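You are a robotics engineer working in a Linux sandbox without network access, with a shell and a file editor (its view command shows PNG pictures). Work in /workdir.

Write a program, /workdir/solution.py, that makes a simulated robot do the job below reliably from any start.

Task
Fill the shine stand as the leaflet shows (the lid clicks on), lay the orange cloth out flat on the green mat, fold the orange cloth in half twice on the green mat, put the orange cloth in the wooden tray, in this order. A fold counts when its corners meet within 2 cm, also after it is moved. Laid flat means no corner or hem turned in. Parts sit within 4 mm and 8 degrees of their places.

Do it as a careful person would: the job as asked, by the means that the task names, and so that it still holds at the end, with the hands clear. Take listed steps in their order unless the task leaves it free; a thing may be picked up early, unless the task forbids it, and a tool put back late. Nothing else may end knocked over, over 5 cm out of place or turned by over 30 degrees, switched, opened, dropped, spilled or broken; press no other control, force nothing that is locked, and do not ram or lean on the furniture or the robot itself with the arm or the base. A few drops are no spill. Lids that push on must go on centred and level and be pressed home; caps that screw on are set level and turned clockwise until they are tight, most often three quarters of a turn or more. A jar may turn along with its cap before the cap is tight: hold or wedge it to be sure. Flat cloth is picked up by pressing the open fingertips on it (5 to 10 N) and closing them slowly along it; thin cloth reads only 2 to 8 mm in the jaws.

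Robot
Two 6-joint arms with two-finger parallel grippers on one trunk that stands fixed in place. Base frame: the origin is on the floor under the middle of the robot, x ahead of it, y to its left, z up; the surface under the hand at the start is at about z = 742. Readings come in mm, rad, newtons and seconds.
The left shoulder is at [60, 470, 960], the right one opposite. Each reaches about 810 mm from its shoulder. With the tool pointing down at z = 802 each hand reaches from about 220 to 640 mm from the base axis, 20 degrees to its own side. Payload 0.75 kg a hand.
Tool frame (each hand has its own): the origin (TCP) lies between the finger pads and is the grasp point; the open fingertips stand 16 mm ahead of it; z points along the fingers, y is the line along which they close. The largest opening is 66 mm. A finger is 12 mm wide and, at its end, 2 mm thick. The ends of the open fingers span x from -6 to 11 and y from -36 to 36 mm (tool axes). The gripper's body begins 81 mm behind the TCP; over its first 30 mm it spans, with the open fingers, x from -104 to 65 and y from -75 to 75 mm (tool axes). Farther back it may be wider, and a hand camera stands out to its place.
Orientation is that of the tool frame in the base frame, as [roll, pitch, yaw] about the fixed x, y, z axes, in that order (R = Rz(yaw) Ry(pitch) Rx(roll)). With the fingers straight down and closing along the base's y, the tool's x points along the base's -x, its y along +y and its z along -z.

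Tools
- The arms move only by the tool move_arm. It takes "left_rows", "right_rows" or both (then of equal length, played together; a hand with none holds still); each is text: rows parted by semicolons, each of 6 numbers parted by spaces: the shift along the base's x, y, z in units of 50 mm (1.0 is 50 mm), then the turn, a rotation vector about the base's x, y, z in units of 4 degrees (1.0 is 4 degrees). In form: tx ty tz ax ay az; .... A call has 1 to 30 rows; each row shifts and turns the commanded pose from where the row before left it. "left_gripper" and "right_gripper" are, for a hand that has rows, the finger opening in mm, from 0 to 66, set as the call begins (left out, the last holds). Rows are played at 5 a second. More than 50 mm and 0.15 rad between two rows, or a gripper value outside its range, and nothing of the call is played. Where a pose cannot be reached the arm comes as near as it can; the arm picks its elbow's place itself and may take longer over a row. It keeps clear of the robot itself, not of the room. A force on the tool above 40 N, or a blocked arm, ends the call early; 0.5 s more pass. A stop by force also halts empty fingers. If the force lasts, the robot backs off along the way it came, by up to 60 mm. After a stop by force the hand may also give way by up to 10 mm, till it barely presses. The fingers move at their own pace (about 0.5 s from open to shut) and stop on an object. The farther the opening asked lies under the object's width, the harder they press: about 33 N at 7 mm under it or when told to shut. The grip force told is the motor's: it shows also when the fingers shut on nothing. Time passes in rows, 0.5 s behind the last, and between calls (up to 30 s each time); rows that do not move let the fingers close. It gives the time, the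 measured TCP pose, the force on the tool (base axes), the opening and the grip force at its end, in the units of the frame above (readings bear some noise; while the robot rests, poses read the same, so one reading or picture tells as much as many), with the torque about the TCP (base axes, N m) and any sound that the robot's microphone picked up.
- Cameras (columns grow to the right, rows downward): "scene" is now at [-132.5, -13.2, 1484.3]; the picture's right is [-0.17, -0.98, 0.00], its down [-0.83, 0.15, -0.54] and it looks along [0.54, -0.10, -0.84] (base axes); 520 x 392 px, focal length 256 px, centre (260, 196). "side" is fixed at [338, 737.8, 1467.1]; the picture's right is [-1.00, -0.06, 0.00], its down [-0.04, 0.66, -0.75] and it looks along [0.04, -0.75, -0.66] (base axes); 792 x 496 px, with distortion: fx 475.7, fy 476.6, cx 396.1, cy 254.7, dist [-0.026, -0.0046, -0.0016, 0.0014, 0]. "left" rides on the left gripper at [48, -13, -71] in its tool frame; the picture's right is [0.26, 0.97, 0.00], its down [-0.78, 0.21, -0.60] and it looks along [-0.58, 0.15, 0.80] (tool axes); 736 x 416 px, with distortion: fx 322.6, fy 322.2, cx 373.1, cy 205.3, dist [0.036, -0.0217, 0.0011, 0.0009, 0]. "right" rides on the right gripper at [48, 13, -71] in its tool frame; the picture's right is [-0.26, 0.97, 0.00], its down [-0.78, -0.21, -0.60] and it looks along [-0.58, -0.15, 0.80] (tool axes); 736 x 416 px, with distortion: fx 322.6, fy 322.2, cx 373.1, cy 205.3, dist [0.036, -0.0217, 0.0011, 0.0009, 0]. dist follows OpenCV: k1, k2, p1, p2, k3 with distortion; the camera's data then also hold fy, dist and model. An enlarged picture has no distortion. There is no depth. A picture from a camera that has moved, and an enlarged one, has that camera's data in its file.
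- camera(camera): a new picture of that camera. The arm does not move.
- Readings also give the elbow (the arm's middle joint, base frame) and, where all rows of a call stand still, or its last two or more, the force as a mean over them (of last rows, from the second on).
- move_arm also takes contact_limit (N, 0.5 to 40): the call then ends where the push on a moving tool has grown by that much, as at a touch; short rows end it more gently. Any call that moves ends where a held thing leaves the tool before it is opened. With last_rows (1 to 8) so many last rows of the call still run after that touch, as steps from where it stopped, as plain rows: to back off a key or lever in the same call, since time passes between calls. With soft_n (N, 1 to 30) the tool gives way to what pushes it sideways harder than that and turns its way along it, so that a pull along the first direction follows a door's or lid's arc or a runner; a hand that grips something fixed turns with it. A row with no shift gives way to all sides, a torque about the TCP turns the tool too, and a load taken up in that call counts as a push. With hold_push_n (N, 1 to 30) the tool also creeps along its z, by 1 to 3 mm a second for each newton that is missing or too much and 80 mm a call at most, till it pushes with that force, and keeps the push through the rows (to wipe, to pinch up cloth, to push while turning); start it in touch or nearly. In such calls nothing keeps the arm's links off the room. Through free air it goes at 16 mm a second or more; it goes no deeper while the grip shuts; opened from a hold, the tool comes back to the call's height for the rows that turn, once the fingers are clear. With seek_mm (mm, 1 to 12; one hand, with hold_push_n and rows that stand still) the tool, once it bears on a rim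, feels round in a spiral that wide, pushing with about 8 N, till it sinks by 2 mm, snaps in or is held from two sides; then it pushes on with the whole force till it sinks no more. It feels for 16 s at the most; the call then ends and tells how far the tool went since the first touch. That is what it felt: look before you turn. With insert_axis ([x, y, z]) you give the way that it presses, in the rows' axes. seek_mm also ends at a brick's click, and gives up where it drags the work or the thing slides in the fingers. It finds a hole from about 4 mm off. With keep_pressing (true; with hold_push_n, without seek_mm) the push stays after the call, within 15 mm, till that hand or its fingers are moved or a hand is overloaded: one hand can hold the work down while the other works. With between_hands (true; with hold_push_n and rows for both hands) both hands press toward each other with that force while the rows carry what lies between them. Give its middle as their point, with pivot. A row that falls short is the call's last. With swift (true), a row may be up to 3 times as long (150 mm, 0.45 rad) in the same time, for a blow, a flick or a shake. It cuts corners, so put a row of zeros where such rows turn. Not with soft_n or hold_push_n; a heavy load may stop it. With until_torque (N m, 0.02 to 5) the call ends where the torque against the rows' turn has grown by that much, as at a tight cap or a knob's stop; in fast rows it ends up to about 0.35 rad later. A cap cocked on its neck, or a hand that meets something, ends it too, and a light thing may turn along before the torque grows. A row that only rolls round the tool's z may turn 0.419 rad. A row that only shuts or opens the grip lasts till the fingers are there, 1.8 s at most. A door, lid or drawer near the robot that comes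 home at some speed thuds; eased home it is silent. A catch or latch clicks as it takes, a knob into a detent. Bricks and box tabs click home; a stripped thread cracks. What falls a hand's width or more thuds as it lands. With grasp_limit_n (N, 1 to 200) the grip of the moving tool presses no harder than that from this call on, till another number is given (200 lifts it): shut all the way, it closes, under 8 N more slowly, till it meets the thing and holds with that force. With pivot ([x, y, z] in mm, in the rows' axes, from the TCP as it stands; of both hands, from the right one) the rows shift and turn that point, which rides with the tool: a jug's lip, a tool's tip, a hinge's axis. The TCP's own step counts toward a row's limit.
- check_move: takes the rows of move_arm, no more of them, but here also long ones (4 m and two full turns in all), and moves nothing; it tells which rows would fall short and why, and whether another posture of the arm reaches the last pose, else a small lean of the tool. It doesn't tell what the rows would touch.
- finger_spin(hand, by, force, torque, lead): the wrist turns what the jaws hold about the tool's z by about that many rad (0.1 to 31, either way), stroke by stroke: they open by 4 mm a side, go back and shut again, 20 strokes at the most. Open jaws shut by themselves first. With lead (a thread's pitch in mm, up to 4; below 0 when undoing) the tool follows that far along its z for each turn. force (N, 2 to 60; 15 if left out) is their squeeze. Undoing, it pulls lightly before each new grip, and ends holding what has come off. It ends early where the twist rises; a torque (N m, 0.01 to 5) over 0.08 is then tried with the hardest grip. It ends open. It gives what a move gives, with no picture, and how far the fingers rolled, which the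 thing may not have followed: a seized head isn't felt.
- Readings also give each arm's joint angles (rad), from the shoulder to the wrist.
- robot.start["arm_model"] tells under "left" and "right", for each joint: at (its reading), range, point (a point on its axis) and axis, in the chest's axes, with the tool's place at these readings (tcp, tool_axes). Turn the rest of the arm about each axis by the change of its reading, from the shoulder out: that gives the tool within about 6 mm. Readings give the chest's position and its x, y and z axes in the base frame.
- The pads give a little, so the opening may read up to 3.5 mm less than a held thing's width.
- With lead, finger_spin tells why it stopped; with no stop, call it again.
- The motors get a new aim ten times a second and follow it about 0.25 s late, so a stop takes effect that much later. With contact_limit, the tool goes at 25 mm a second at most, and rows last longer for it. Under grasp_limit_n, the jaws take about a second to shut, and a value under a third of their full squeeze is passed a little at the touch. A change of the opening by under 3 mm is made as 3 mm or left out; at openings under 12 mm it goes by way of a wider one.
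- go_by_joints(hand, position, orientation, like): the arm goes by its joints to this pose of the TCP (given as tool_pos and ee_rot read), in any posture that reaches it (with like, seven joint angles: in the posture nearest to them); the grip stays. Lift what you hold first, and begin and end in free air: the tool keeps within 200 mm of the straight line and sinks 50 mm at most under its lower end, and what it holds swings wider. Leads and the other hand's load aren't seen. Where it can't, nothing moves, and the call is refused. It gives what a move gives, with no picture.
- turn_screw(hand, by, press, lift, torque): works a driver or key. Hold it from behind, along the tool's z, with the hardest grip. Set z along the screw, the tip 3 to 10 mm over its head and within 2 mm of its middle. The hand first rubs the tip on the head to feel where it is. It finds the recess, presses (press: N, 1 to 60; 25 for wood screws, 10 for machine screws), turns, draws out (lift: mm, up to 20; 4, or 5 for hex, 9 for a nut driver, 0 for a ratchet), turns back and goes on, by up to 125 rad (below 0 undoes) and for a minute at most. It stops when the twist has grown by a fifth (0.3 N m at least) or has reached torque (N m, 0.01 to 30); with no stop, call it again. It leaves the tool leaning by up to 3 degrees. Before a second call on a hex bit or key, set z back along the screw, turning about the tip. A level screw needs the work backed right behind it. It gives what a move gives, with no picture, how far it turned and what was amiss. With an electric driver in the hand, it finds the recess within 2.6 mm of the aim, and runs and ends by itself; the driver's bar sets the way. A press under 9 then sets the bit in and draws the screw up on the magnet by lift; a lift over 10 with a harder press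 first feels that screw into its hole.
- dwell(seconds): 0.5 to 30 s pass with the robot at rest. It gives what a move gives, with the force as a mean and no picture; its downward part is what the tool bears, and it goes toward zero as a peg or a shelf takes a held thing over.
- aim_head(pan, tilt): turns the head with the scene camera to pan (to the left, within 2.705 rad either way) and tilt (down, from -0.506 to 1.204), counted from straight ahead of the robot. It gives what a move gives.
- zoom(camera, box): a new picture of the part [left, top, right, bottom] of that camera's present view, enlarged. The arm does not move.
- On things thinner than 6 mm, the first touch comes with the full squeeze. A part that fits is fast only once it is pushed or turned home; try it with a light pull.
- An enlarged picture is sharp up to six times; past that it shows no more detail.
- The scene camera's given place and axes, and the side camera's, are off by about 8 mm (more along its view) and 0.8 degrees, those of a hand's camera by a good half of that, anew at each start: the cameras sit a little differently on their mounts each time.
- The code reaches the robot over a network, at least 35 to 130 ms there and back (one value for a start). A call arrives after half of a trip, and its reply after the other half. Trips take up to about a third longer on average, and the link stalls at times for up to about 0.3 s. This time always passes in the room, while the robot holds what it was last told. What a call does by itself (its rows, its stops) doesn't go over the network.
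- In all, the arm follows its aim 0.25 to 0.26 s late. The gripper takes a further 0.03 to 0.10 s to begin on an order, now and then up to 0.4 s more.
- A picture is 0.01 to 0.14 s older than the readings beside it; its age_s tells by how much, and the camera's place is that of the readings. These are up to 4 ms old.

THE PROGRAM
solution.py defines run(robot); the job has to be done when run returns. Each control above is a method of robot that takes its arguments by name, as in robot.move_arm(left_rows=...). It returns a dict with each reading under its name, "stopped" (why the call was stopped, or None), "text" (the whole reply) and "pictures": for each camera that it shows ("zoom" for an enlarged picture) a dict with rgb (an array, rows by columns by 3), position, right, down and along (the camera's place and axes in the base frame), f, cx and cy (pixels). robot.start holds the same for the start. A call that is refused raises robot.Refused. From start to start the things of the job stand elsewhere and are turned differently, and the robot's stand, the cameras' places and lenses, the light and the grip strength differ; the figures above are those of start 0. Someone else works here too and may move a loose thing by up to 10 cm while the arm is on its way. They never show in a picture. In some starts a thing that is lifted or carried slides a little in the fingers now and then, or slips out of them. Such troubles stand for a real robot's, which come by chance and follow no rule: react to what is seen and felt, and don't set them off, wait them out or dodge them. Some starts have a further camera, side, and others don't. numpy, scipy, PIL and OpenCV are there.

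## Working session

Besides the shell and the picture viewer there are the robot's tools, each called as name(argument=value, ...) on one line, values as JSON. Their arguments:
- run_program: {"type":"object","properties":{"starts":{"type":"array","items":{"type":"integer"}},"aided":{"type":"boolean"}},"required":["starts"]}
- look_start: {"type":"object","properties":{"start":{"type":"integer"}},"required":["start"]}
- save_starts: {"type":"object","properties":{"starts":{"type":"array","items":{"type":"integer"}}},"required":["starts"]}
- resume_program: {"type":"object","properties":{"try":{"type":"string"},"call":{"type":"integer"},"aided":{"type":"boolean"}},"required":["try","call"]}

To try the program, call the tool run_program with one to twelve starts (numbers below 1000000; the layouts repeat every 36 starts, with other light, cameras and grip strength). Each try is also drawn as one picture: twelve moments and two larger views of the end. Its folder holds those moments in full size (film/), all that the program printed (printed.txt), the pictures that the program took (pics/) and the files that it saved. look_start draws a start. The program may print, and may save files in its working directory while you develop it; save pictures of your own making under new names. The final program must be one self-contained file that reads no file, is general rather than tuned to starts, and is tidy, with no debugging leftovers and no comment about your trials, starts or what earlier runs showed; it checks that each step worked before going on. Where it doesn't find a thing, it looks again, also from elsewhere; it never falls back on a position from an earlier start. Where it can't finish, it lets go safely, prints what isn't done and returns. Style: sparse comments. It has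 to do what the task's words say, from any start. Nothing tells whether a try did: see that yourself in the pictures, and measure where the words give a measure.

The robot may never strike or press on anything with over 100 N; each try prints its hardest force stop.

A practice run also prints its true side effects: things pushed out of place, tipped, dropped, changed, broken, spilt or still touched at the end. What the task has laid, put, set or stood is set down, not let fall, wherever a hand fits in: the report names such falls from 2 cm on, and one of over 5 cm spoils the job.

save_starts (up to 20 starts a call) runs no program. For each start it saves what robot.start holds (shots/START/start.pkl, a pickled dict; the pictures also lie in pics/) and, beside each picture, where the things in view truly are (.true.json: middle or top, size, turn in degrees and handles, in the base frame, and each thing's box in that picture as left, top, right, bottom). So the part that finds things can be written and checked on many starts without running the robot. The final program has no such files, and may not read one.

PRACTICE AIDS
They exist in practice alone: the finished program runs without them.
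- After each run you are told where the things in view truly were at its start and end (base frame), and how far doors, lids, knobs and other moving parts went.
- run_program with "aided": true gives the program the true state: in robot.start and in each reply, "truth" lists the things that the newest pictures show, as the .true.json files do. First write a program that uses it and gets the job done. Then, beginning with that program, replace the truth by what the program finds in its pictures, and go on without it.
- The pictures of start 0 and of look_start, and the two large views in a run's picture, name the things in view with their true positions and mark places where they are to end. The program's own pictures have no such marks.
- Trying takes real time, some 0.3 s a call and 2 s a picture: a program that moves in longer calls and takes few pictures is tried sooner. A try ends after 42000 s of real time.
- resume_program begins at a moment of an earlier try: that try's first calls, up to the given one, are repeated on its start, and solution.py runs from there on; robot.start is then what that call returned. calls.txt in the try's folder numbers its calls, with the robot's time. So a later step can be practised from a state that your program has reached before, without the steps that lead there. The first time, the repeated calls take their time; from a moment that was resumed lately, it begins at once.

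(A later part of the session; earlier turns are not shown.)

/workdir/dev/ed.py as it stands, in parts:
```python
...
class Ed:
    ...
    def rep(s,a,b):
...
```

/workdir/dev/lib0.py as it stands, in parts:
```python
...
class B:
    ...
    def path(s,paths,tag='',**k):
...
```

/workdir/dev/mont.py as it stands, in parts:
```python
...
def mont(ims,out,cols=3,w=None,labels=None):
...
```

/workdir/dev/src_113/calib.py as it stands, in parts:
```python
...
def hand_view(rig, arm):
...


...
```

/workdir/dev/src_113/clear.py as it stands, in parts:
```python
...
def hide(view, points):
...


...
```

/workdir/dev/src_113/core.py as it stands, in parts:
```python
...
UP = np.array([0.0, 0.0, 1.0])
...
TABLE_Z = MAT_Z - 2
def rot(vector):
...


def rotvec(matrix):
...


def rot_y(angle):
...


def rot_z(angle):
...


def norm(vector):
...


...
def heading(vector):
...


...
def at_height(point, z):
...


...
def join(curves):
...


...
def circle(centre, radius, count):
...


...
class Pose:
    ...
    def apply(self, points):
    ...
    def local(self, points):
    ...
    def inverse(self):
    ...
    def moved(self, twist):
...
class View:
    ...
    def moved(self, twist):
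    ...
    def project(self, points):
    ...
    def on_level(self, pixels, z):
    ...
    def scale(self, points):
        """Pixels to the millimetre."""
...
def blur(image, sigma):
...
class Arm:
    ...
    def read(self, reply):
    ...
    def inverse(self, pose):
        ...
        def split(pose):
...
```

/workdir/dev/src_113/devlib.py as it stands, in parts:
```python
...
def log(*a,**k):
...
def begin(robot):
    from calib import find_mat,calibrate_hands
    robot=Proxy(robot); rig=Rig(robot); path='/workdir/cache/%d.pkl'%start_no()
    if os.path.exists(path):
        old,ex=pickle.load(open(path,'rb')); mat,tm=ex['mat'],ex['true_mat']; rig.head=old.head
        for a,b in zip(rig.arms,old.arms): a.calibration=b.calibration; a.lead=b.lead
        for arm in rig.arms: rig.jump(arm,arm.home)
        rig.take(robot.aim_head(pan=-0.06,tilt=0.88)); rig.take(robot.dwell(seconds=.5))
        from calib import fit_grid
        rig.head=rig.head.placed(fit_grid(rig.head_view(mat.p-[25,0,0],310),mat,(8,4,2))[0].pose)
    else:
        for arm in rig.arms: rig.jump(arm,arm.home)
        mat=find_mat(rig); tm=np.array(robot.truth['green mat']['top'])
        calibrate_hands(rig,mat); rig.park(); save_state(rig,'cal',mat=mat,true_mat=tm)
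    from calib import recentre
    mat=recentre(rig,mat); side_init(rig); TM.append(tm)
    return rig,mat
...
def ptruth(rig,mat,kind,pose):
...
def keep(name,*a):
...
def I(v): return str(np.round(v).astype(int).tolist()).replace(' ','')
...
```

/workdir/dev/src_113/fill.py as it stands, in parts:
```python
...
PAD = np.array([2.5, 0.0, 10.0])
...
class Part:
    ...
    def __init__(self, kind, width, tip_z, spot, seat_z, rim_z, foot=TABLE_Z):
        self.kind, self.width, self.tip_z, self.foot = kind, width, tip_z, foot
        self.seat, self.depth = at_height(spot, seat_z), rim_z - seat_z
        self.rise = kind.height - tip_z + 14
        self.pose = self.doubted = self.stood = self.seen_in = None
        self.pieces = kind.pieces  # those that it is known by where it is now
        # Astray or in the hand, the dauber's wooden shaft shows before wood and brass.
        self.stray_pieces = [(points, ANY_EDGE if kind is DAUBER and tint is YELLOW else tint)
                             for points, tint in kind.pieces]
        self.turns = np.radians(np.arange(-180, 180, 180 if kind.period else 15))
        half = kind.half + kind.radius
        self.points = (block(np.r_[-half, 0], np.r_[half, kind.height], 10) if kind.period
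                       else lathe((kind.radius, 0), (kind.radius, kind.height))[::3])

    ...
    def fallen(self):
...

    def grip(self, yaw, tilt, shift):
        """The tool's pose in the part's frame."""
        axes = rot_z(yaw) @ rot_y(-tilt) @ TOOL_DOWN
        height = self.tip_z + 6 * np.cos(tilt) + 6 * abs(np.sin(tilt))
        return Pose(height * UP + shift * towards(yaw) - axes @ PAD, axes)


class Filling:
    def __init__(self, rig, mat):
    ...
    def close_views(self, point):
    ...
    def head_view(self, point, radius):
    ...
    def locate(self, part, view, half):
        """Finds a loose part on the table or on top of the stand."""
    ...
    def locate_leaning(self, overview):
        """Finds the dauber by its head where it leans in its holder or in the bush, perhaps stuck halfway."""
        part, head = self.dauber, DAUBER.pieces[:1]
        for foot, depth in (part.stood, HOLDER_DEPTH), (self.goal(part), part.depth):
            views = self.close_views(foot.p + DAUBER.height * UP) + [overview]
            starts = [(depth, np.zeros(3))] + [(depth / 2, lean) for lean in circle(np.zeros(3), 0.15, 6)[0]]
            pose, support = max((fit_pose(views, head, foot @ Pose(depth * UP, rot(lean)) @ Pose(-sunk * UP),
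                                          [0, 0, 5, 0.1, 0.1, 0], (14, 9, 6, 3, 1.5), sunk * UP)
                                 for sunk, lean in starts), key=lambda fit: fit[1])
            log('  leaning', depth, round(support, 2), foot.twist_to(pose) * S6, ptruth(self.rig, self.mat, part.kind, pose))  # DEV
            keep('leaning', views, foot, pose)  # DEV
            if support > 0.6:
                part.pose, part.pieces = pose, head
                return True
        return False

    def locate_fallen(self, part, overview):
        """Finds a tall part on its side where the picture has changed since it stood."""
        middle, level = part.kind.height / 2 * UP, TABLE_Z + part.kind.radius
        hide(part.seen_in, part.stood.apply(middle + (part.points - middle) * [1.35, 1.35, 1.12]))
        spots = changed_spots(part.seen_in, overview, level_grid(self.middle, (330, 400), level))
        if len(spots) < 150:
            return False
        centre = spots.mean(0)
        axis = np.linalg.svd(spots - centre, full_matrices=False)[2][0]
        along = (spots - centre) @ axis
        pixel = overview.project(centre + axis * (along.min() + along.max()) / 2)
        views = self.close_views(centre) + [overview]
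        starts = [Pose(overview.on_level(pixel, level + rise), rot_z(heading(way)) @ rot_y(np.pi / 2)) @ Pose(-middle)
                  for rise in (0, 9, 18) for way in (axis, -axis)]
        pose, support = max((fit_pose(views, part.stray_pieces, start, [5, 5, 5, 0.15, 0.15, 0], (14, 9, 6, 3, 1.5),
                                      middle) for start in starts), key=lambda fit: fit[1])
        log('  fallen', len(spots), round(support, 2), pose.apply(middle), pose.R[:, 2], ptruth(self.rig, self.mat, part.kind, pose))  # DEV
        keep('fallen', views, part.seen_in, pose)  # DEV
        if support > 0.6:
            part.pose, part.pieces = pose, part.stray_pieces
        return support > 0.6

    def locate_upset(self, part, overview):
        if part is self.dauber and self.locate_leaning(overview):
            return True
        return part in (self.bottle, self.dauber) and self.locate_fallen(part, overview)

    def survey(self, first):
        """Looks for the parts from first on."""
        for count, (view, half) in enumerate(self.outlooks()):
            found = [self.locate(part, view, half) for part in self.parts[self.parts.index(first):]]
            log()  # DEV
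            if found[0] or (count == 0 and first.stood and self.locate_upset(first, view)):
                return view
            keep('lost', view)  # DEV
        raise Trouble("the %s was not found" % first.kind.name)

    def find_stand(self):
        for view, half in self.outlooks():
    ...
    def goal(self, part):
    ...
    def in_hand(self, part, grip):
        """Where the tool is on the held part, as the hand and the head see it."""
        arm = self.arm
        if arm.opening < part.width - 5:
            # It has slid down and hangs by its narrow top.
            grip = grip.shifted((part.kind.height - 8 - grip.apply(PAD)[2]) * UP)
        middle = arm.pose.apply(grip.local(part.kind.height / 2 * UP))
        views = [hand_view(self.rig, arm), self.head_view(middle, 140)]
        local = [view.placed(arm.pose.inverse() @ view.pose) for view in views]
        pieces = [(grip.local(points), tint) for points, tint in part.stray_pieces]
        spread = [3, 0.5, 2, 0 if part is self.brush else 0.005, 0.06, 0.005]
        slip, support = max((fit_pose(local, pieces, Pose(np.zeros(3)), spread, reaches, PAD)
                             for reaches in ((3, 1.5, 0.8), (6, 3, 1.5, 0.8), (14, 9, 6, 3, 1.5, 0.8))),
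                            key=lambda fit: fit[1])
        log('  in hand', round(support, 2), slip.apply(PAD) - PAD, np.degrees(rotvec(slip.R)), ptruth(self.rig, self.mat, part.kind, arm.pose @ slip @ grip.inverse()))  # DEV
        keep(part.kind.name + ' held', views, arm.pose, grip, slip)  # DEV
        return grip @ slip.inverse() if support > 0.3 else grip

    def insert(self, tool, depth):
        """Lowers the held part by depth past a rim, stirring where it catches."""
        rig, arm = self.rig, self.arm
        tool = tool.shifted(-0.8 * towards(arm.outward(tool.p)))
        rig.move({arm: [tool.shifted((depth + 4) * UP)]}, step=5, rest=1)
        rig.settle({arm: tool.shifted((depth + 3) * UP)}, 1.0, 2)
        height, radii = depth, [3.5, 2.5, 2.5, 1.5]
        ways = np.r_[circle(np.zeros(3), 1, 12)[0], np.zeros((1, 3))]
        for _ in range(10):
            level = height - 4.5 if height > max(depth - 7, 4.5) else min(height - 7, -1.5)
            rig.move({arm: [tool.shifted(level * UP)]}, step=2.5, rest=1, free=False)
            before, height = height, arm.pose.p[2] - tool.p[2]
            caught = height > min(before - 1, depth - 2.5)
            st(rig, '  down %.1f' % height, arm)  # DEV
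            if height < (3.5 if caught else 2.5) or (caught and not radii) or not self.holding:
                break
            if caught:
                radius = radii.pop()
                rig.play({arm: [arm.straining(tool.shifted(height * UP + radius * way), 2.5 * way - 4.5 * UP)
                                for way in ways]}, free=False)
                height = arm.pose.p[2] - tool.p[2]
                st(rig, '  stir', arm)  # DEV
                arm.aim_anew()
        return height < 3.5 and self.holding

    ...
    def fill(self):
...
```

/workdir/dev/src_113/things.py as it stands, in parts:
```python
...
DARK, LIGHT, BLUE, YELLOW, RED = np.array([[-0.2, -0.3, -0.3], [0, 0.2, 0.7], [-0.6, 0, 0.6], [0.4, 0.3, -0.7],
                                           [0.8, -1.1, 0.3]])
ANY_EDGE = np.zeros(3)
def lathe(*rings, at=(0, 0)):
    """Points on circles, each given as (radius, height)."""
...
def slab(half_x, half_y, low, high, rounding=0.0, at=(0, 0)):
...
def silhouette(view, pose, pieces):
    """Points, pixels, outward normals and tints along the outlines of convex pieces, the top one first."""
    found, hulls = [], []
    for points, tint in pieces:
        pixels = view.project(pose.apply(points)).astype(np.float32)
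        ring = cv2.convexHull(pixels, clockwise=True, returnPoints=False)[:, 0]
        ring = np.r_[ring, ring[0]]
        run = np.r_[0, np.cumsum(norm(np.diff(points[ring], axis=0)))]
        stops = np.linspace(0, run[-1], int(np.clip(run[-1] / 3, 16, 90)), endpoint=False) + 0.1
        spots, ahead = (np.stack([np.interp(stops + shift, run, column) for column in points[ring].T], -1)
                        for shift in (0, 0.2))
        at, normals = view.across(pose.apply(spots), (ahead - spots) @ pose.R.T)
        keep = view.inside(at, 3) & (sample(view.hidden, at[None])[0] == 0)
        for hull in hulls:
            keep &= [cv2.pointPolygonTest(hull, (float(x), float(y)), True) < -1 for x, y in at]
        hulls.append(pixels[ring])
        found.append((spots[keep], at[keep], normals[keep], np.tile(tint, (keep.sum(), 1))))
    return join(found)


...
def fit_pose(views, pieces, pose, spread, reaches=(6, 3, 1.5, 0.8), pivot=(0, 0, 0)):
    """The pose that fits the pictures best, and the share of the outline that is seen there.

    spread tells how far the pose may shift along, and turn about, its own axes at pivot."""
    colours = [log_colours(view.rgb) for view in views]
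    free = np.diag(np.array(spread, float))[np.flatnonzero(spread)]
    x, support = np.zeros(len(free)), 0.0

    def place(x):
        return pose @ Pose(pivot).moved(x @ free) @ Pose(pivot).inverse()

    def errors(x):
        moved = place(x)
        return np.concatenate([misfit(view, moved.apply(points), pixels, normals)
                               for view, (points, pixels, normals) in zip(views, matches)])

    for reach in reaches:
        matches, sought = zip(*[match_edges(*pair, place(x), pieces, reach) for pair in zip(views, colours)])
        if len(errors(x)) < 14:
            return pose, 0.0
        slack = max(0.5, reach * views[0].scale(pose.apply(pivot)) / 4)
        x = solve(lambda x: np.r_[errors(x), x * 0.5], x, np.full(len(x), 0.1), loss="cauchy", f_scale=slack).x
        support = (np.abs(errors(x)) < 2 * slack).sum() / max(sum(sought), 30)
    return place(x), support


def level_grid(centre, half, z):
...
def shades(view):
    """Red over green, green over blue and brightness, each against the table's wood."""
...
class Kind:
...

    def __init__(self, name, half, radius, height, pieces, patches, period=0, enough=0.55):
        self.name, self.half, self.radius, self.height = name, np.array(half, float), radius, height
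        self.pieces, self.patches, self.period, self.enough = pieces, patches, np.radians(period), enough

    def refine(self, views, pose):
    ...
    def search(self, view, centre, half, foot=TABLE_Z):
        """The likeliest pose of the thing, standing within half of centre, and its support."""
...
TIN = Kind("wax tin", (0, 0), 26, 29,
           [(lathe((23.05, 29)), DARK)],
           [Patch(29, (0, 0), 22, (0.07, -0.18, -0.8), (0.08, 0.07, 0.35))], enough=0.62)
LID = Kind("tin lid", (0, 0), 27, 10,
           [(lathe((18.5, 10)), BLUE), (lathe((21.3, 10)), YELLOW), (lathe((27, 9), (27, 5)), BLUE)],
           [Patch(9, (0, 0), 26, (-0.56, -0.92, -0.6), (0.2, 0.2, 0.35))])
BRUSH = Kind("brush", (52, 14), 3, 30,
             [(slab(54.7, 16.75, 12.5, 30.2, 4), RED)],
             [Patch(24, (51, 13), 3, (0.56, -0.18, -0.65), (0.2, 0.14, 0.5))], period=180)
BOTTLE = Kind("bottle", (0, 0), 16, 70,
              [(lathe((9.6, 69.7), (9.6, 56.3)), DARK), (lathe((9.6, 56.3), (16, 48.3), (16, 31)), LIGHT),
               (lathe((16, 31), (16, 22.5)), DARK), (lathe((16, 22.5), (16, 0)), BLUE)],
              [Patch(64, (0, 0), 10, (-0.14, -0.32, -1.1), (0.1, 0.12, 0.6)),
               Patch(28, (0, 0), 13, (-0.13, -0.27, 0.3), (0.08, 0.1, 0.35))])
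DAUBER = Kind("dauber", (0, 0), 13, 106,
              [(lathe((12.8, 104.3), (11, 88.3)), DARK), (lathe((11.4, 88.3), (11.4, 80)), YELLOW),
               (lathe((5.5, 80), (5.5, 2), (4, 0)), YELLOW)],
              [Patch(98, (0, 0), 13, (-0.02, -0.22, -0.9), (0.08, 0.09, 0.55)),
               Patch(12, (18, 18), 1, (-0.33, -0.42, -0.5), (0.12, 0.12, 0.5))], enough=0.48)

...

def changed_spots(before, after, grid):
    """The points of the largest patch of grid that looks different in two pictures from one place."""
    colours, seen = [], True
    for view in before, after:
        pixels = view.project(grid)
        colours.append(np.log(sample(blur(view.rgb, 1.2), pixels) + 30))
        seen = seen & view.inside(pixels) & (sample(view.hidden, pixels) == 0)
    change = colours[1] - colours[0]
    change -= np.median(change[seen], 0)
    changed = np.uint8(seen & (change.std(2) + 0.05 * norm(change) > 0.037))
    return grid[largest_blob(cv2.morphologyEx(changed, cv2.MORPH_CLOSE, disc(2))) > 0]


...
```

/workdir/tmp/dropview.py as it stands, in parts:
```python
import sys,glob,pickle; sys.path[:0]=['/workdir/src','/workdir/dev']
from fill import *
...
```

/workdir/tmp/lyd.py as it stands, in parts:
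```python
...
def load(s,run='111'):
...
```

View /workdir/tmp/v1.png

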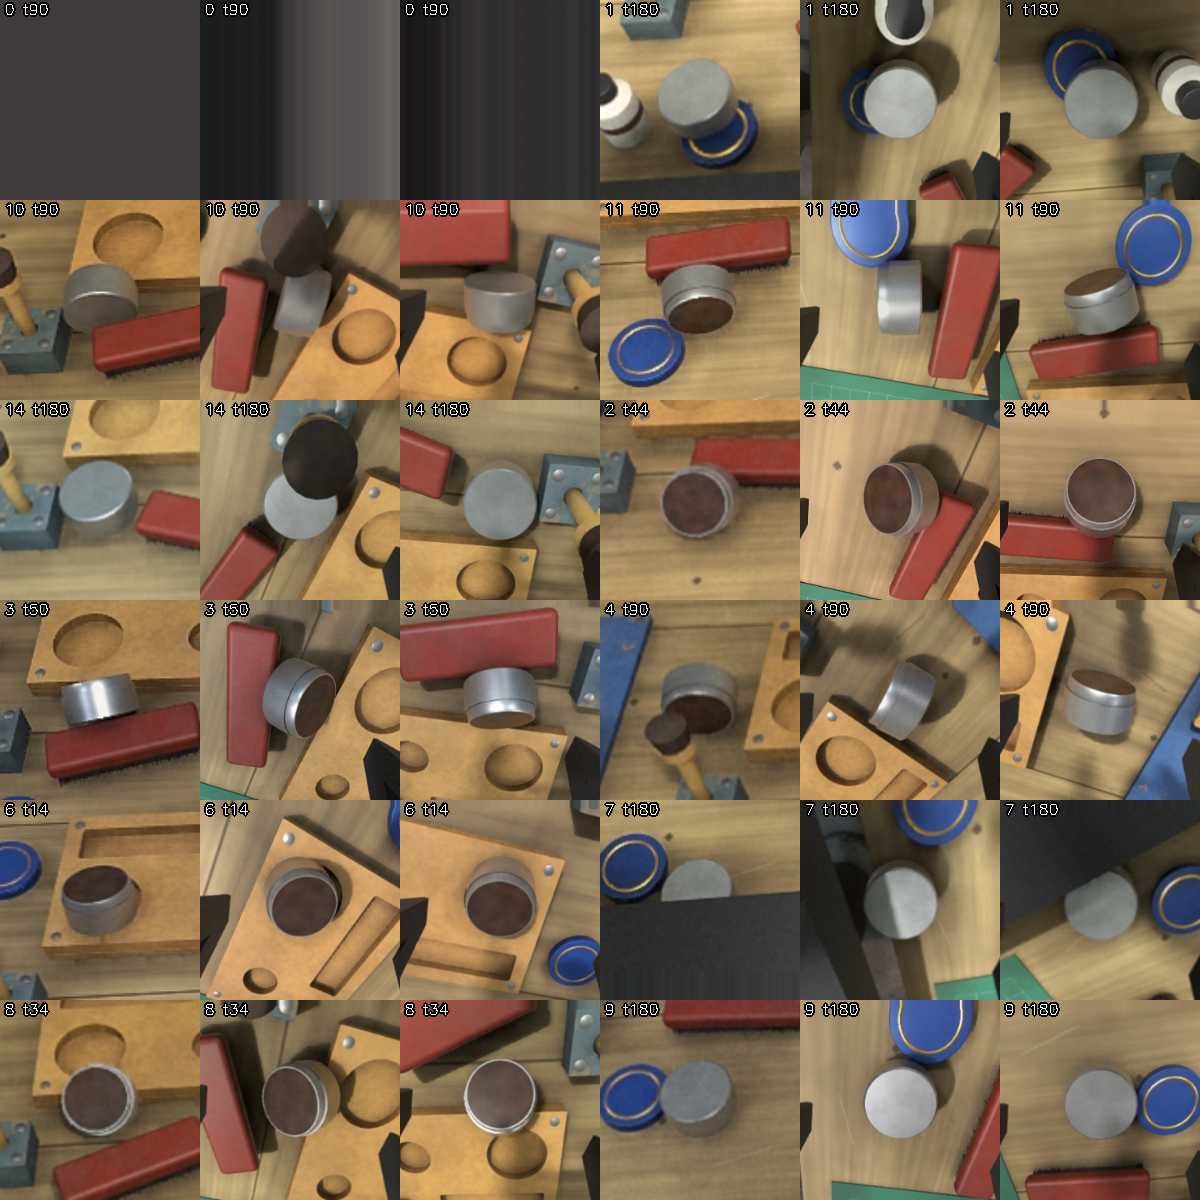

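View /workdir/tmp/v.png

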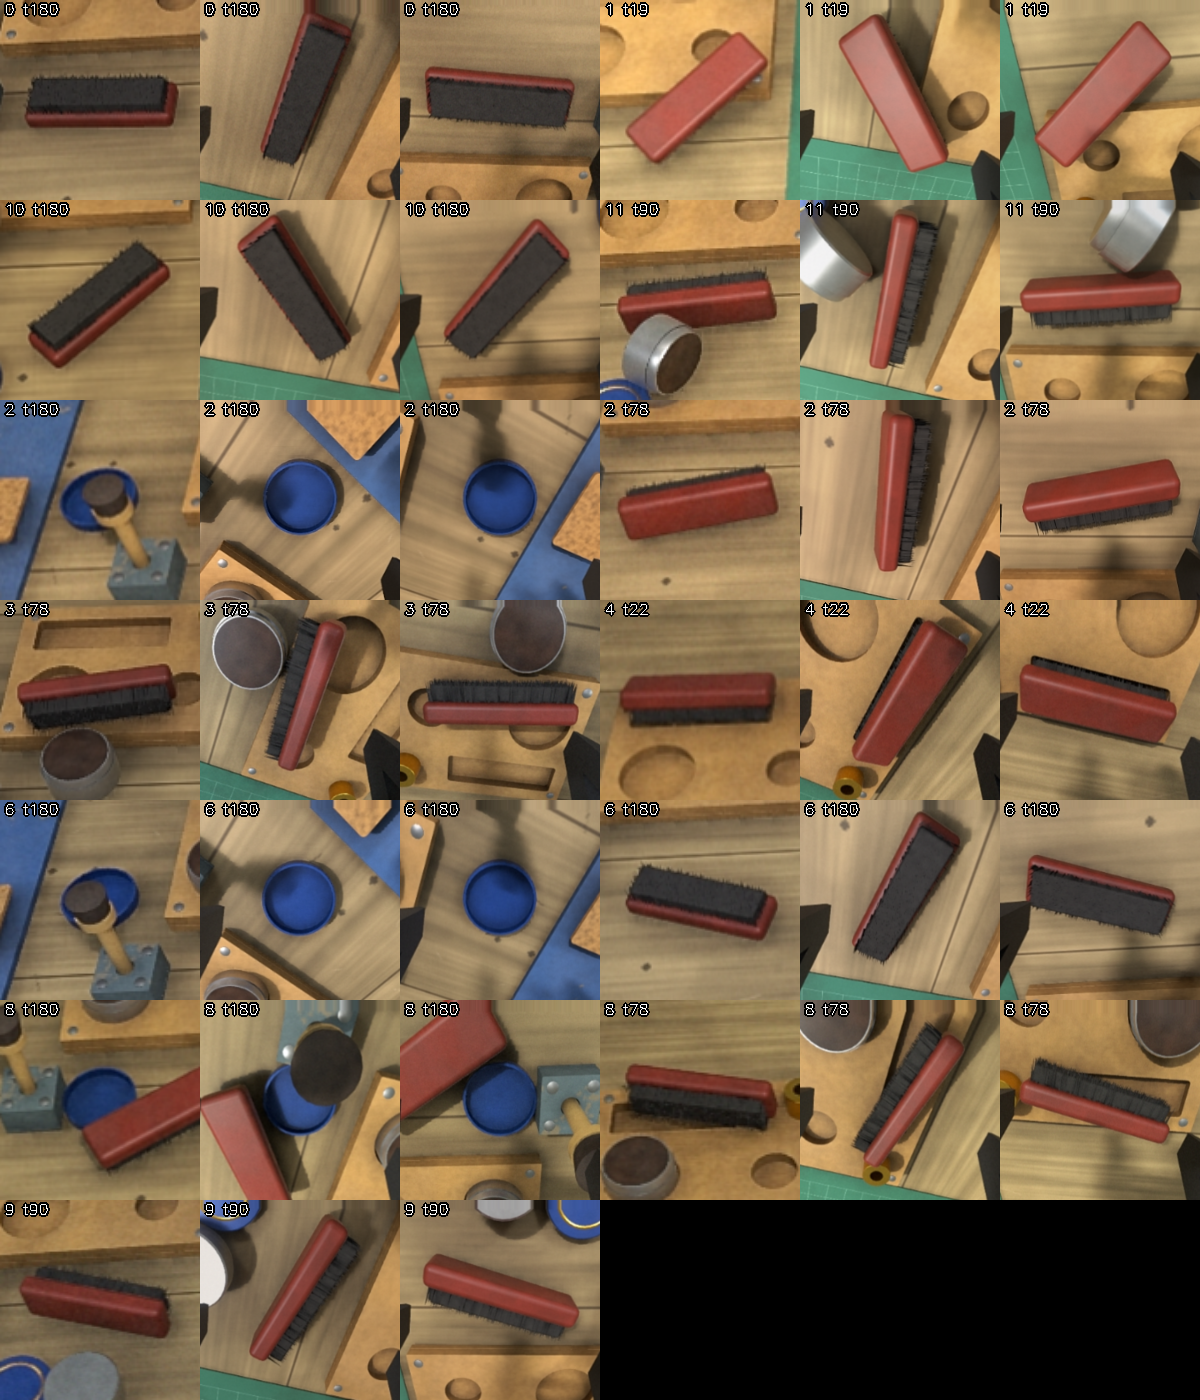

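```bash
cd /workdir && grep -n "fit_pose(" src/*.py | cut -c1-170; ls runs/11[012]_start*/k*fallen* | head -40; grep -h "TOPPLED" runs/11[012]_start*/log.txt | head -40; cat tmp/lying3.py | head -30; nproc
```

```text
src/fill.py:102:            pose, support = max((fit_pose(views, head, foot @ Pose(depth * UP, rot(lean)) @ Pose(-sunk * UP),
src/fill.py:126:        pose, support = max((fit_pose(views, part.stray_pieces, start, [5, 5, 5, 0.15, 0.15, 0], (14, 9, 6, 3, 1.5),
src/fill.py:251:        pose, support = fit_pose([view], part.pieces, expected, [1, 1, 1, 0, 0, turn])
src/fill.py:260:            pose, support = fit_pose([view, overview], part.pieces, expected, [5, 5, 5, 0.15, 0.15, 3 * turn],
src/fill.py:288:        slip, support = max((fit_pose(local, pieces, Pose(np.zeros(3)), spread, reaches, PAD)
src/fill.py:355:            pose, support = fit_pose(views, DAUBER.pieces[:1], goal, [0, 0, 1.5, 0.05, 0.05, 0], (9, 5, 3, 1.5))
src/fill.py:358:            pose, support = fit_pose(views, part.kind.pieces, goal, [1.5, 1.5, 1.5] + turns)
src/things.py:63:def fit_pose(views, pieces, pose, spread, reaches=(6, 3, 1.5, 0.8), pivot=(0, 0, 0)):
src/things.py:130:        return fit_pose(views, self.pieces, pose, [6, 6, 0, 0, 0, 0.08 if self.period else 0], reaches)
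runs/112_start0/k13 fallen.pkl
runs/112_start1/k16 fallen.pkl
runs/112_start10/k12 fallen.pkl
runs/112_start11/k19 fallen.pkl
runs/112_start2/k12 fallen.pkl
runs/112_start3/k16 fallen.pkl
runs/112_start4/k12 fallen.pkl
runs/112_start5/k16 fallen.pkl
runs/112_start5/k20 fallen.pkl
runs/112_start6/k12 fallen.pkl
runs/112_start7/k16 fallen.pkl
runs/112_start8/k12 fallen.pkl
runs/112_start9/k16 fallen.pkl
TOPPLED bottle [365.0, 261.0, 756.0] 89
TOPPLED dauber [245.0, 145.0, 750.0] 85
TOPPLED bottle [482.0, 173.0, 774.0] 89
TOPPLED dauber [79.0, 283.0, 10.0] 85
TOPPLED bottle [404.0, 219.0, 755.0] 91
TOPPLED dauber [440.0, 244.0, 761.0] 99
TOPPLED bottle [312.0, 217.0, 756.0] 90
TOPPLED dauber [482.0, 294.0, 750.0] 85
TOPPLED bottle [507.0, 213.0, 774.0] 90
TOPPLED dauber [323.0, 141.0, 750.0] 85
TOPPLED bottle [293.0, 62.0, 756.0] 90
TOPPLED dauber [447.0, 248.0, 762.0] 100
import sys,glob,pickle,time; sys.path.insert(0,'src'); sys.path.insert(0,'tmp')
import fill
from fill import *
from lyd import load
from multiprocessing import Pool
def one(s):
    before,view,views,f,i,c,t=load(s); part=f.parts[i]; kind=part.kind; out=[]
    fill.log=lambda *a,**k: out.append(' '.join(str(np.round(x,2) if isinstance(x,np.ndarray) else x) for x in a)); fill.keep=lambda *a:0; fill.ptruth=lambda *a:''
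    mid=kind.height/2*UP
    def err(p): return '%s a%.0f'%(I(p.apply(mid)-c),np.degrees(np.arccos(np.clip(p.R[2,2],-1,1)))-t['tilt'])
    before.hidden=before.hidden.copy(); part.seen_in=before; part.stood=part.pose; f.close_views=lambda p: views
    part.stray_pieces=Part(BOTTLE if i==3 else DAUBER,1,1,(0,0),1,1).stray_pieces
    up=[kind.search(view,f.middle,(260,280),z)[1] for z in (part.foot,TABLE_Z+18)]
    ok=f.locate_fallen(part,view)
    out.append(err(part.pose)+' up %.2f %.2f'%tuple(up))
    if ok:
        try: f.plan(part)
        except Trouble as e: out.append(str(e))
    return '%2d %s '%(s,kind.name)+' | '.join(out)
if __name__=='__main__':
    for r in Pool(6).map(one,range(12)): print(r)
2
```

```bash
cd /workdir && cat > tmp/drops.py <<'EOF'
import sys,glob,pickle,time,re; sys.path[:0]=['/workdir/src','/workdir/dev']
import fill
from fill import *
from mont import mont
class R: left=None
def cases():
    out=[]
    for fn in sorted(glob.glob('/workdir/runs/115_start*/k*drop *.pkl')):
        before,view,close,stood,p,t,stand,mat=pickle.load(open(fn,'rb'))
        if p[2]<700: continue
        out.append((fn.split('_start')[1].split('/')[0],['tin','lid','brush'].index(fn.split()[-1][:-4]),before,view,close,p,t['tilt'],stand,mat))
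    for fn in sorted(glob.glob('/workdir/runs/112_start*/k1*fallen.pkl')):
        views,before,pose=pickle.load(open(fn,'rb')); d=fn.rsplit('/',1)[0]; L=open(d+'/log.txt').read()
        m=re.search(r'TOPPLED (\w+) (\[.*\]) (\d+)',L); s=fn.split('_start')[1].split('/')[0]
        ex=pickle.load(open('/workdir/cache/%s.pkl'%s,'rb'))[1]; tm=ex['true_mat']; mat=Pose(tm)
        p=np.array(eval(m[2]))
        if p[2]<700: continue
        before.hidden[:]=views[2].hidden
        out.append((s,3+(m[1]=='dauber'),before,views[2],views[:2],p,int(m[3]),mat@Pose([25.5,325,-2]),mat))
    return out
if __name__=='__main__':
    ims=[];lab=[]
    for s,i,before,view,close,p,tilt,stand,mat in cases():
        sh=shades(view); c=view.project(p); h=int(view.scale(p)*110)
        bare=(sh[...,1]>-0.1)|((sh[...,0]<-0.4)&(sh[...,1]>-0.5))
        a=np.log(blur(before.rgb,1.2)+30); b=np.log(blur(view.rgb,1.2)+30); ch=b-a; ch-=np.median(ch,(0,1)); ch=ch.std(2)+0.05*norm(ch)>0.037
        im=view.rgb.copy(); im[ch&bare]=(255,255,0); im[ch&~bare]=(255,0,255); im[~ch&~bare]//=2
        ims.append(cv2.resize(cv2.getRectSubPix(im,(2*h,2*h),tuple(map(float,c))),(170,170))); lab.append('%s %d t%d'%(s,i,tilt))
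    mont(ims,'/workdir/tmp/v.png',8,170,lab)
EOF
python3 tmp/drops.py
```

```text
(no output)
```

View /workdir/tmp/v.png

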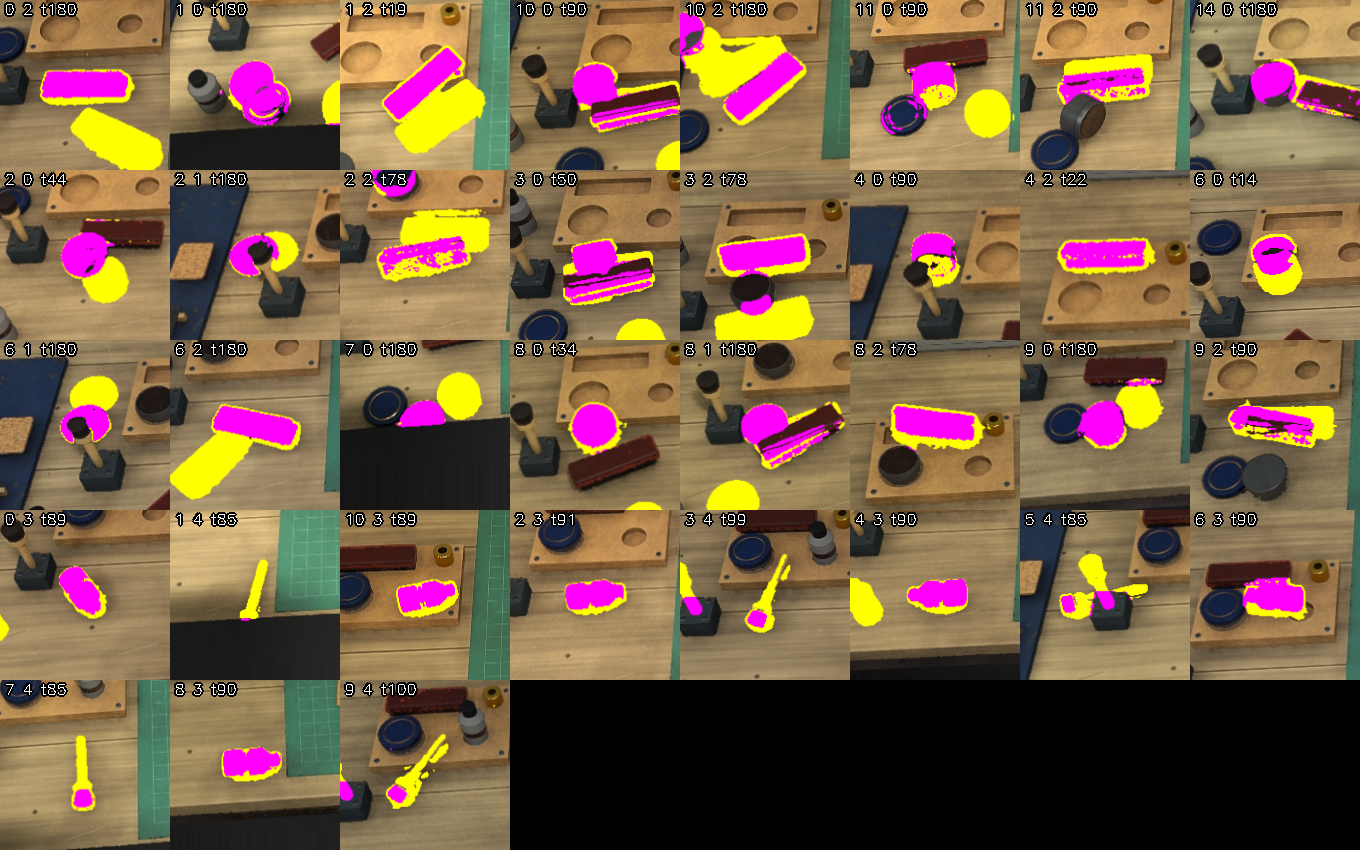

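```bash
cd /workdir && PYTHONPATH=dev python3 - <<'EOF'
from ed import Ed
with Ed('src/things.py') as e:
    e.rep('''    found, hulls = [], []
    for points, tint in pieces:
''','''    found, hulls = [], []
    for points, tint in pieces if pose.local(view.pose.p)[2] > 0 else pieces[::-1]:
''')
    e.rep('''def fit_pose(views, pieces, pose, spread, reaches=(6, 3, 1.5, 0.8), pivot=(0, 0, 0)):
    """The pose that fits the pictures best, and the share of the outline that is seen there.

    spread tells how far the pose may shift along, and turn about, its own axes at pivot."""''','''def fit_pose(views, pieces, pose, spread, reaches=(6, 3, 1.5, 0.8), pivot=Pose([0, 0, 0])):
    """The pose that fits the pictures best, and the share of the outline that is seen there.

    spread tells how far the pose may shift along, and turn about, the axes of pivot, a frame on the thing."""''')
    e.rep('''        return pose @ Pose(pivot).moved(x @ free) @ Pose(pivot).inverse()''','''        return pose @ pivot @ Pose([0, 0, 0]).moved(x @ free) @ pivot.inverse()''')
    e.rep('''views[0].scale(pose.apply(pivot)) / 4)''','''views[0].scale(pose.apply(pivot.p)) / 4)''')
    e.rep('''    def __init__(self, name, half, radius, height, pieces, patches, period=0, enough=0.55):
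        self.name, self.half, self.radius, self.height = name, np.array(half, float), radius, height
        self.pieces, self.patches, self.period, self.enough = pieces, patches, np.radians(period), enough
''','''    def __init__(self, name, half, radius, height, pieces, patches, period=0, enough=0.55, body=None):
        self.name, self.half, self.radius, self.height = name, np.array(half, float), radius, height
        self.pieces, self.patches, self.period, self.enough = pieces, patches, np.radians(period), enough
        self.body = body or pieces  # the pieces that it is known by from any side
''')
    e.rep('''(0.08, 0.07, 0.35))], enough=0.62)''','''(0.08, 0.07, 0.35))], enough=0.62,
           body=[(lathe((23.05, 29)), DARK), (lathe((25, 29), (25, 21), (26, 21), (26, 0)), ANY_EDGE)])''')
    e.rep('''(0.2, 0.2, 0.35))])
BRUSH''','''(0.2, 0.2, 0.35))],
           body=[(lathe((18.5, 10)), BLUE), (lathe((21.3, 10)), YELLOW), (lathe((27, 9), (27, 0)), BLUE)])
BRUSH''')
    e.rep('''(0.2, 0.14, 0.5))], period=180)''','''(0.2, 0.14, 0.5))], period=180,
             body=[(slab(54.7, 16.75, 12.5, 30.2, 4), RED), (slab(51.5, 13.5, 0, 12.5), DARK)])''')
    e.rep('''(0.12, 0.12, 0.5))], enough=0.48)''','''(0.12, 0.12, 0.5))], enough=0.48,
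              body=[(lathe((12.8, 104.3), (11, 88.3)), DARK), (lathe((11.4, 88.3), (11.4, 80)), ANY_EDGE),
                    (lathe((5.5, 80), (5.5, 2), (4, 0)), ANY_EDGE)])''')
    e.rep('''def changed_spots(before, after, grid):''','''def bare(view):
    """Where a picture shows the table, the stand or the mat."""
    red, yellow, light = np.moveaxis(shades(view), -1, 0)
    return ((yellow > -0.1) & (red < 0.3) & (light > -0.6)) | ((yellow > -0.5) & (red < -0.4))


def changed_spots(before, after, grid):''')
with Ed('src/fill.py') as e:
    e.rep('''        # Astray or in the hand, the dauber's wooden shaft shows before wood and brass.
        self.stray_pieces = [(points, ANY_EDGE if kind is DAUBER and tint is YELLOW else tint)
                             for points, tint in kind.pieces]
''','''        self.middle = kind.height / 2 * UP
''')
    e.rep('''    def grip(self, yaw, tilt, shift):''','''    def attitudes(self, axis):
        """The ways in which it may have come to lie, if it looks longest along axis."""
        if self.kind.period:
            return [rot_z(heading(axis)) @ rot([roll, 0, 0]) for roll in (0, 0.6, -0.6, 1.5, -1.5, np.pi)]
        if self.kind.height > self.width:
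            return [rot_z(heading(way)) @ rot_y(np.pi / 2) for way in (axis, -axis)]
        return [rot(tilt * way) for tilt, count in ((0, 1), (0.6, 6), (1.5, 10), (np.pi, 1))
                for way in circle(np.zeros(3), 1, count)[0]]

    def resting(self, axes):
        """Its pose with those axes, its middle over the origin and its lowest point level with that."""
        return Pose(at_height(-axes @ self.middle, -(self.points @ axes[2]).min()), axes)

    def grip(self, yaw, tilt, shift):''')
    a=e.s.index('    def locate_fallen'); b=e.s.index('    def survey(')
    e.s=e.s[:a]+'''    def locate_fallen(self, part, overview):
        """Finds a part, however it lies, where the picture has changed since it stood."""
        body, middle, after = part.kind.body, part.middle, copy.deepcopy(overview)
        for other in self.parts:
            if other.pose and (other is not part or part is self.dauber):
                pose = part.stood if other is part else other.pose
                hide(after, pose.apply(other.middle + (other.points - other.middle) * 1.2))
        # The dauber's shaft is as pale as the table.
        if part is not self.dauber:
            after.hidden |= bare(overview)
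        spots = changed_spots(part.seen_in, after, level_grid(self.middle, (330, 400), TABLE_Z + 15))
        if len(spots) < 100:
            return False
        centre = spots.mean(0)
        axis = np.linalg.svd(spots - centre, full_matrices=False)[2][0]
        along = (spots - centre) @ axis
        pixel = overview.project(centre + axis * (along.min() + along.max()) / 2)
        views = self.close_views(centre) + [overview]
        fits = []
        for axes in part.attitudes(axis):
            for level in part.resting(axes).apply(middle)[2] + TABLE_Z + np.array([0, 9, 18]):
                start = Pose(overview.on_level(pixel, level), axes) @ Pose(-middle)
                pose, support = fit_pose(views, body, start, [5, 5, 5, 0.15, 0.15, 0.15 * bool(part.kind.period)],
                                         (14, 9, 6, 3, 1.5), Pose(middle))
                fits.append(((support - 0.4) * sum(len(silhouette(view, pose, body)[0]) for view in views),
                             support, pose))
        _, support, pose = max(fits, key=lambda fit: fit[0])
        self.fits = fits  # DEV
        log('  fallen', len(spots), round(support, 2), pose.apply(middle), pose.R[:, 2], ptruth(self.rig, self.mat, part.kind, pose))  # DEV
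        keep('fallen', views, part.seen_in, pose)  # DEV
        if support > 0.6:
            part.pose, part.pieces = pose, body
        return support > 0.6

    def locate_upset(self, part, overview):
        return (part is self.dauber and self.locate_leaning(overview)) or self.locate_fallen(part, overview)

'''+e.s[b:]
    e.rep('''(14, 9, 6, 3, 1.5), sunk * UP)''','''(14, 9, 6, 3, 1.5), Pose(sunk * UP))''')
    a=e.s.index('        middle = arm.pose.apply(grip.local(part.kind.height / 2 * UP))'); b=e.s.index('    def insert(')
    e.s=e.s[:a]+'''        held = arm.pose @ grip.inverse()
        views = [hand_view(self.rig, arm), self.head_view(held.apply(part.middle), 140)]
        pieces = part.kind.body if part.fallen or part is self.dauber else part.kind.pieces
        spread = [3, 0.5, 2, 0 if part is self.brush else 0.005, 0.06, 0.005]
        pose, support = max((fit_pose(views, pieces, held, spread, reaches, grip @ Pose(PAD))
                             for reaches in ((3, 1.5, 0.8), (6, 3, 1.5, 0.8), (14, 9, 6, 3, 1.5, 0.8))),
                            key=lambda fit: fit[1])
        slip = arm.pose.inverse() @ pose @ grip; log('  in hand', round(support, 2), slip.apply(PAD) - PAD, np.degrees(rotvec(slip.R)), ptruth(self.rig, self.mat, part.kind, pose))  # DEV
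        keep(part.kind.name + ' held', views, arm.pose, grip, slip)  # DEV
        return pose.inverse() @ arm.pose if support > 0.3 else grip

'''+e.s[b:]
EOF
cat > tmp/drops2.py <<'EOF'
import sys; sys.path.insert(0,'/workdir/tmp')
from drops import *
from multiprocessing import Pool
import os
cv2.setNumThreads(1)
C=cases()
def setup(k):
    s,i,before,view,close,p,tilt,stand,mat=C[k]
    fill.log=lambda *a,**k:0; fill.keep=lambda *a:0; fill.ptruth=lambda *a:''
    f=Filling(R,mat); f.stand=stand; part=f.parts[i]
    for q in f.parts[:i]: q.pose=q.pose or (f.goal(q))
    for q in f.parts[i:]: f.locate(q,before,(260,280))
    for q in f.parts[i+1:]: f.locate(q,view,(260,280))
    f.close_views=lambda p: close
    return f,part
def one(k):
    s,i,before,view,close,p,tilt,stand,mat=C[k]
    f,part=setup(k); f.fits=[]; t0=time.time()
    ok=f.locate_fallen(part,view)
    def err(q): return '%s a%.0f'%(I(q.apply(part.middle)-p),np.degrees(np.arccos(np.clip(q.R[2,2],-1,1))))
    fits=sorted(f.fits,key=lambda x:-x[0]); shown=[]
    for x in fits:
        if all(y[2].R[:,2]@x[2].R[:,2]<.97 or norm(y[2].p-x[2].p)>5 for y in shown): shown.append(x)
    if fits: pickle.dump((fits[0][2],[q.pose for q in f.parts]),open('/workdir/tmp/fit%d.pkl'%k,'wb'))
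    return '%2d s%-2s %-8s t%-3d %s %.0fs '%(k,s,part.kind.name,tilt,ok,time.time()-t0)+' | '.join('%.0f %.2f %s'%(x[0],x[1],err(x[2])) for x in shown[:3])
if __name__=='__main__':
    for r in Pool(2).imap(one,[int(a) for a in sys.argv[1:]] or range(len(C))): print(r,flush=True)
EOF
OMP_NUM_THREADS=1 OPENBLAS_NUM_THREADS=1 python3 tmp/drops2.py
```

```text
 0 s0  brush    t180 True 1s 139 0.74 [1,0,-2] a177 | 74 0.65 [4,0,-12] a30 | 35 0.49 [1,-2,-4] a107
 1 s1  wax tin  t180 True 3s 127 0.98 [0,1,-2] a176 | 69 0.59 [0,1,1] a4 | 69 0.72 [-2,1,4] a112
 2 s1  brush    t19  True 1s 180 0.93 [1,0,-1] a19 | 84 0.64 [1,1,4] a41 | 54 0.53 [-2,0,6] a167
 3 s10 wax tin  t90  True 3s 100 0.86 [1,0,-1] a90 | 54 0.56 [-4,-1,1] a80 | 48 0.62 [-1,0,-1] a132
 4 s10 brush    t180 True 1s 93 0.62 [1,0,-2] a179 | 65 0.60 [0,0,-11] a6 | 54 0.53 [0,0,-7] a90
 5 s11 wax tin  t90  True 3s 132 0.81 [0,1,0] a91 | 85 0.75 [1,1,0] a88 | 36 0.57 [3,1,-2] a155
 6 s11 brush    t90  True 1s 102 0.65 [0,0,0] a95 | 20 0.47 [-14,-2,5] a20 | 17 0.44 [-18,-2,6] a119
 7 s14 wax tin  t180 True 3s 83 0.78 [1,1,-2] a175 | 49 0.62 [3,1,0] a102 | 47 0.62 [2,1,2] a106
 8 s2  wax tin  t44  True 4s 157 0.84 [0,0,-1] a45 | 105 0.69 [1,-1,-5] a33 | 61 0.69 [3,-1,-9] a152
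 9 s2  tin lid  t180 False 4s 62 0.54 [1,0,0] a9 | 23 0.45 [0,0,-1] a14 | -28 0.25 [-45,-4,63] a85
10 s2  brush    t78  True 1s 145 0.77 [0,0,0] a83 | 53 0.53 [-16,-3,6] a121 | 38 0.52 [-11,-2,4] a19
11 s3  wax tin  t50  True 3s 165 0.91 [1,0,0] a51 | 100 0.81 [0,0,1] a128 | 30 0.54 [0,0,0] a102
12 s3  brush    t78  False 1s 7 0.42 [7,-17,-3] a63 | -40 0.30 [2,-2,-7] a67 | -43 0.30 [3,-12,3] a62
13 s4  wax tin  t90  True 3s 128 0.80 [0,0,0] a91 | 70 0.72 [1,0,1] a87 | 23 0.51 [2,-1,0] a146
14 s4  brush    t22  True 1s 189 0.89 [1,-1,-1] a22 | 116 0.69 [5,-1,14] a169 | 76 0.62 [11,-1,-8] a56
15 s6  wax tin  t14  True 3s 161 0.86 [0,1,-1] a14 | 88 0.80 [0,0,-6] a172 | 72 0.73 [0,1,-3] a113
16 s6  tin lid  t180 True 4s 83 0.84 [0,-1,0] a168 | 45 0.50 [0,-1,2] a11 | -19 0.30 [-12,-9,33] a142
17 s6  brush    t180 True 1s 111 0.67 [1,0,-2] a177 | 71 0.63 [4,-1,-10] a35 | 64 0.61 [0,0,-9] a5
18 s7  wax tin  t180 True 3s 55 0.66 [1,0,-2] a173 | 23 0.50 [0,-1,3] a103 | 3 0.41 [2,0,6] a88
19 s8  wax tin  t34  True 3s 202 0.96 [0,0,-1] a34 | 149 0.83 [0,0,-4] a26 | 89 0.82 [1,0,-7] a167
20 s8  tin lid  t180 True 4s 65 0.75 [0,0,2] a168 | 42 0.62 [-1,0,0] a146 | 16 0.44 [0,0,3] a13
21 s8  brush    t78  True 1s 83 0.60 [4,-2,-5] a72 | 54 0.53 [3,-2,-2] a84 | 26 0.49 [0,-1,0] a22
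22 s9  wax tin  t180 True 3s 85 0.79 [1,0,-3] a178 | 58 0.67 [1,2,1] a110 | 30 0.54 [1,1,-1] a101
23 s9  brush    t90  True 1s 117 0.69 [0,0,-1] a95 | 58 0.54 [-16,5,2] a109 | 51 0.51 [0,0,0] a165
24 s0  bottle   t89  True 0s 178 0.92 [3,2,0] a88 | 92 0.67 [16,12,1] a90 | -31 0.28 [-13,-6,21] a137
25 s1  dauber   t85  True 0s 127 0.81 [-2,1,0] a83 | -7 0.38 [0,1,1] a96 | -23 0.33 [3,-7,19] a114
26 s10 bottle   t89  True 0s 166 0.88 [0,-4,0] a89 | 64 0.59 [-3,12,0] a91 | -34 0.30 [8,6,-12] a113
27 s2  bottle   t91  True 0s 168 0.88 [0,-3,0] a92 | 80 0.63 [-1,14,1] a90 | -35 0.30 [1,6,2] a108
28 s3  dauber   t99  True 0s 164 0.91 [9,-6,0] a98 | -1 0.40 [10,-6,0] a81 | -1 0.40 [8,-6,1] a66
29 s4  bottle   t90  True 0s 189 0.95 [2,-3,0] a91 | 75 0.62 [1,-20,1] a84 | -85 0.15 [2,-7,3] a88
30 s5  dauber   t85  False 0s -26 0.31 [-36,18,24] a87 | -27 0.31 [-8,33,-13] a87 | -36 0.28 [-33,21,21] a96
31 s6  bottle   t90  True 0s 136 0.80 [-5,2,0] a89 | 70 0.61 [-7,-15,0] a88 | -57 0.23 [0,11,-5] a111
32 s7  dauber   t85  True 0s 163 0.91 [-7,4,0] a83 | 78 0.64 [-15,3,2] a84 | 20 0.46 [-10,4,0] a105
33 s8  bottle   t90  True 0s 150 0.84 [5,3,0] a91 | 68 0.60 [5,18,-1] a94 | -17 0.35 [5,-7,-3] a58
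34 s9  dauber   t100 True 0s 161 0.90 [-2,7,0] a99 | 98 0.70 [-1,9,-8] a89 | 29 0.49 [-3,7,1] a95
```

```bash
cd /workdir && cat > tmp/drops3.py <<'EOF'
import sys; sys.path.insert(0,'/workdir/tmp')
from drops2 import *
ims=[];lab=[]
for k in map(int,sys.argv[1:]):
    s,i,before,view,close,p,tilt,stand,mat=C[k]; pose,_=pickle.load(open('/workdir/tmp/fit%d.pkl'%k,'rb')); kind=[TIN,LID,BRUSH,BOTTLE,DAUBER][i]
    for v in close+[view]:
        c=v.project(p); h=int(v.scale(p)*(70 if i in(2,4) else 45)); z=400/(2*h)
        im=cv2.resize(cv2.getRectSubPix(v.rgb,(2*h,2*h),tuple(map(float,c))),(400,400),interpolation=cv2.INTER_CUBIC)
        for q in silhouette(v,pose,kind.body)[1]: cv2.circle(im,tuple(int(round(x)) for x in (q-c)*z+199.5),1,(0,255,0),-1)
        ims.append(im); lab.append(str(k))
mont(ims,'/workdir/tmp/v.png',3,400,lab)
EOF
python3 tmp/drops3.py 9 12 21 4
```

```text
(no output)
```

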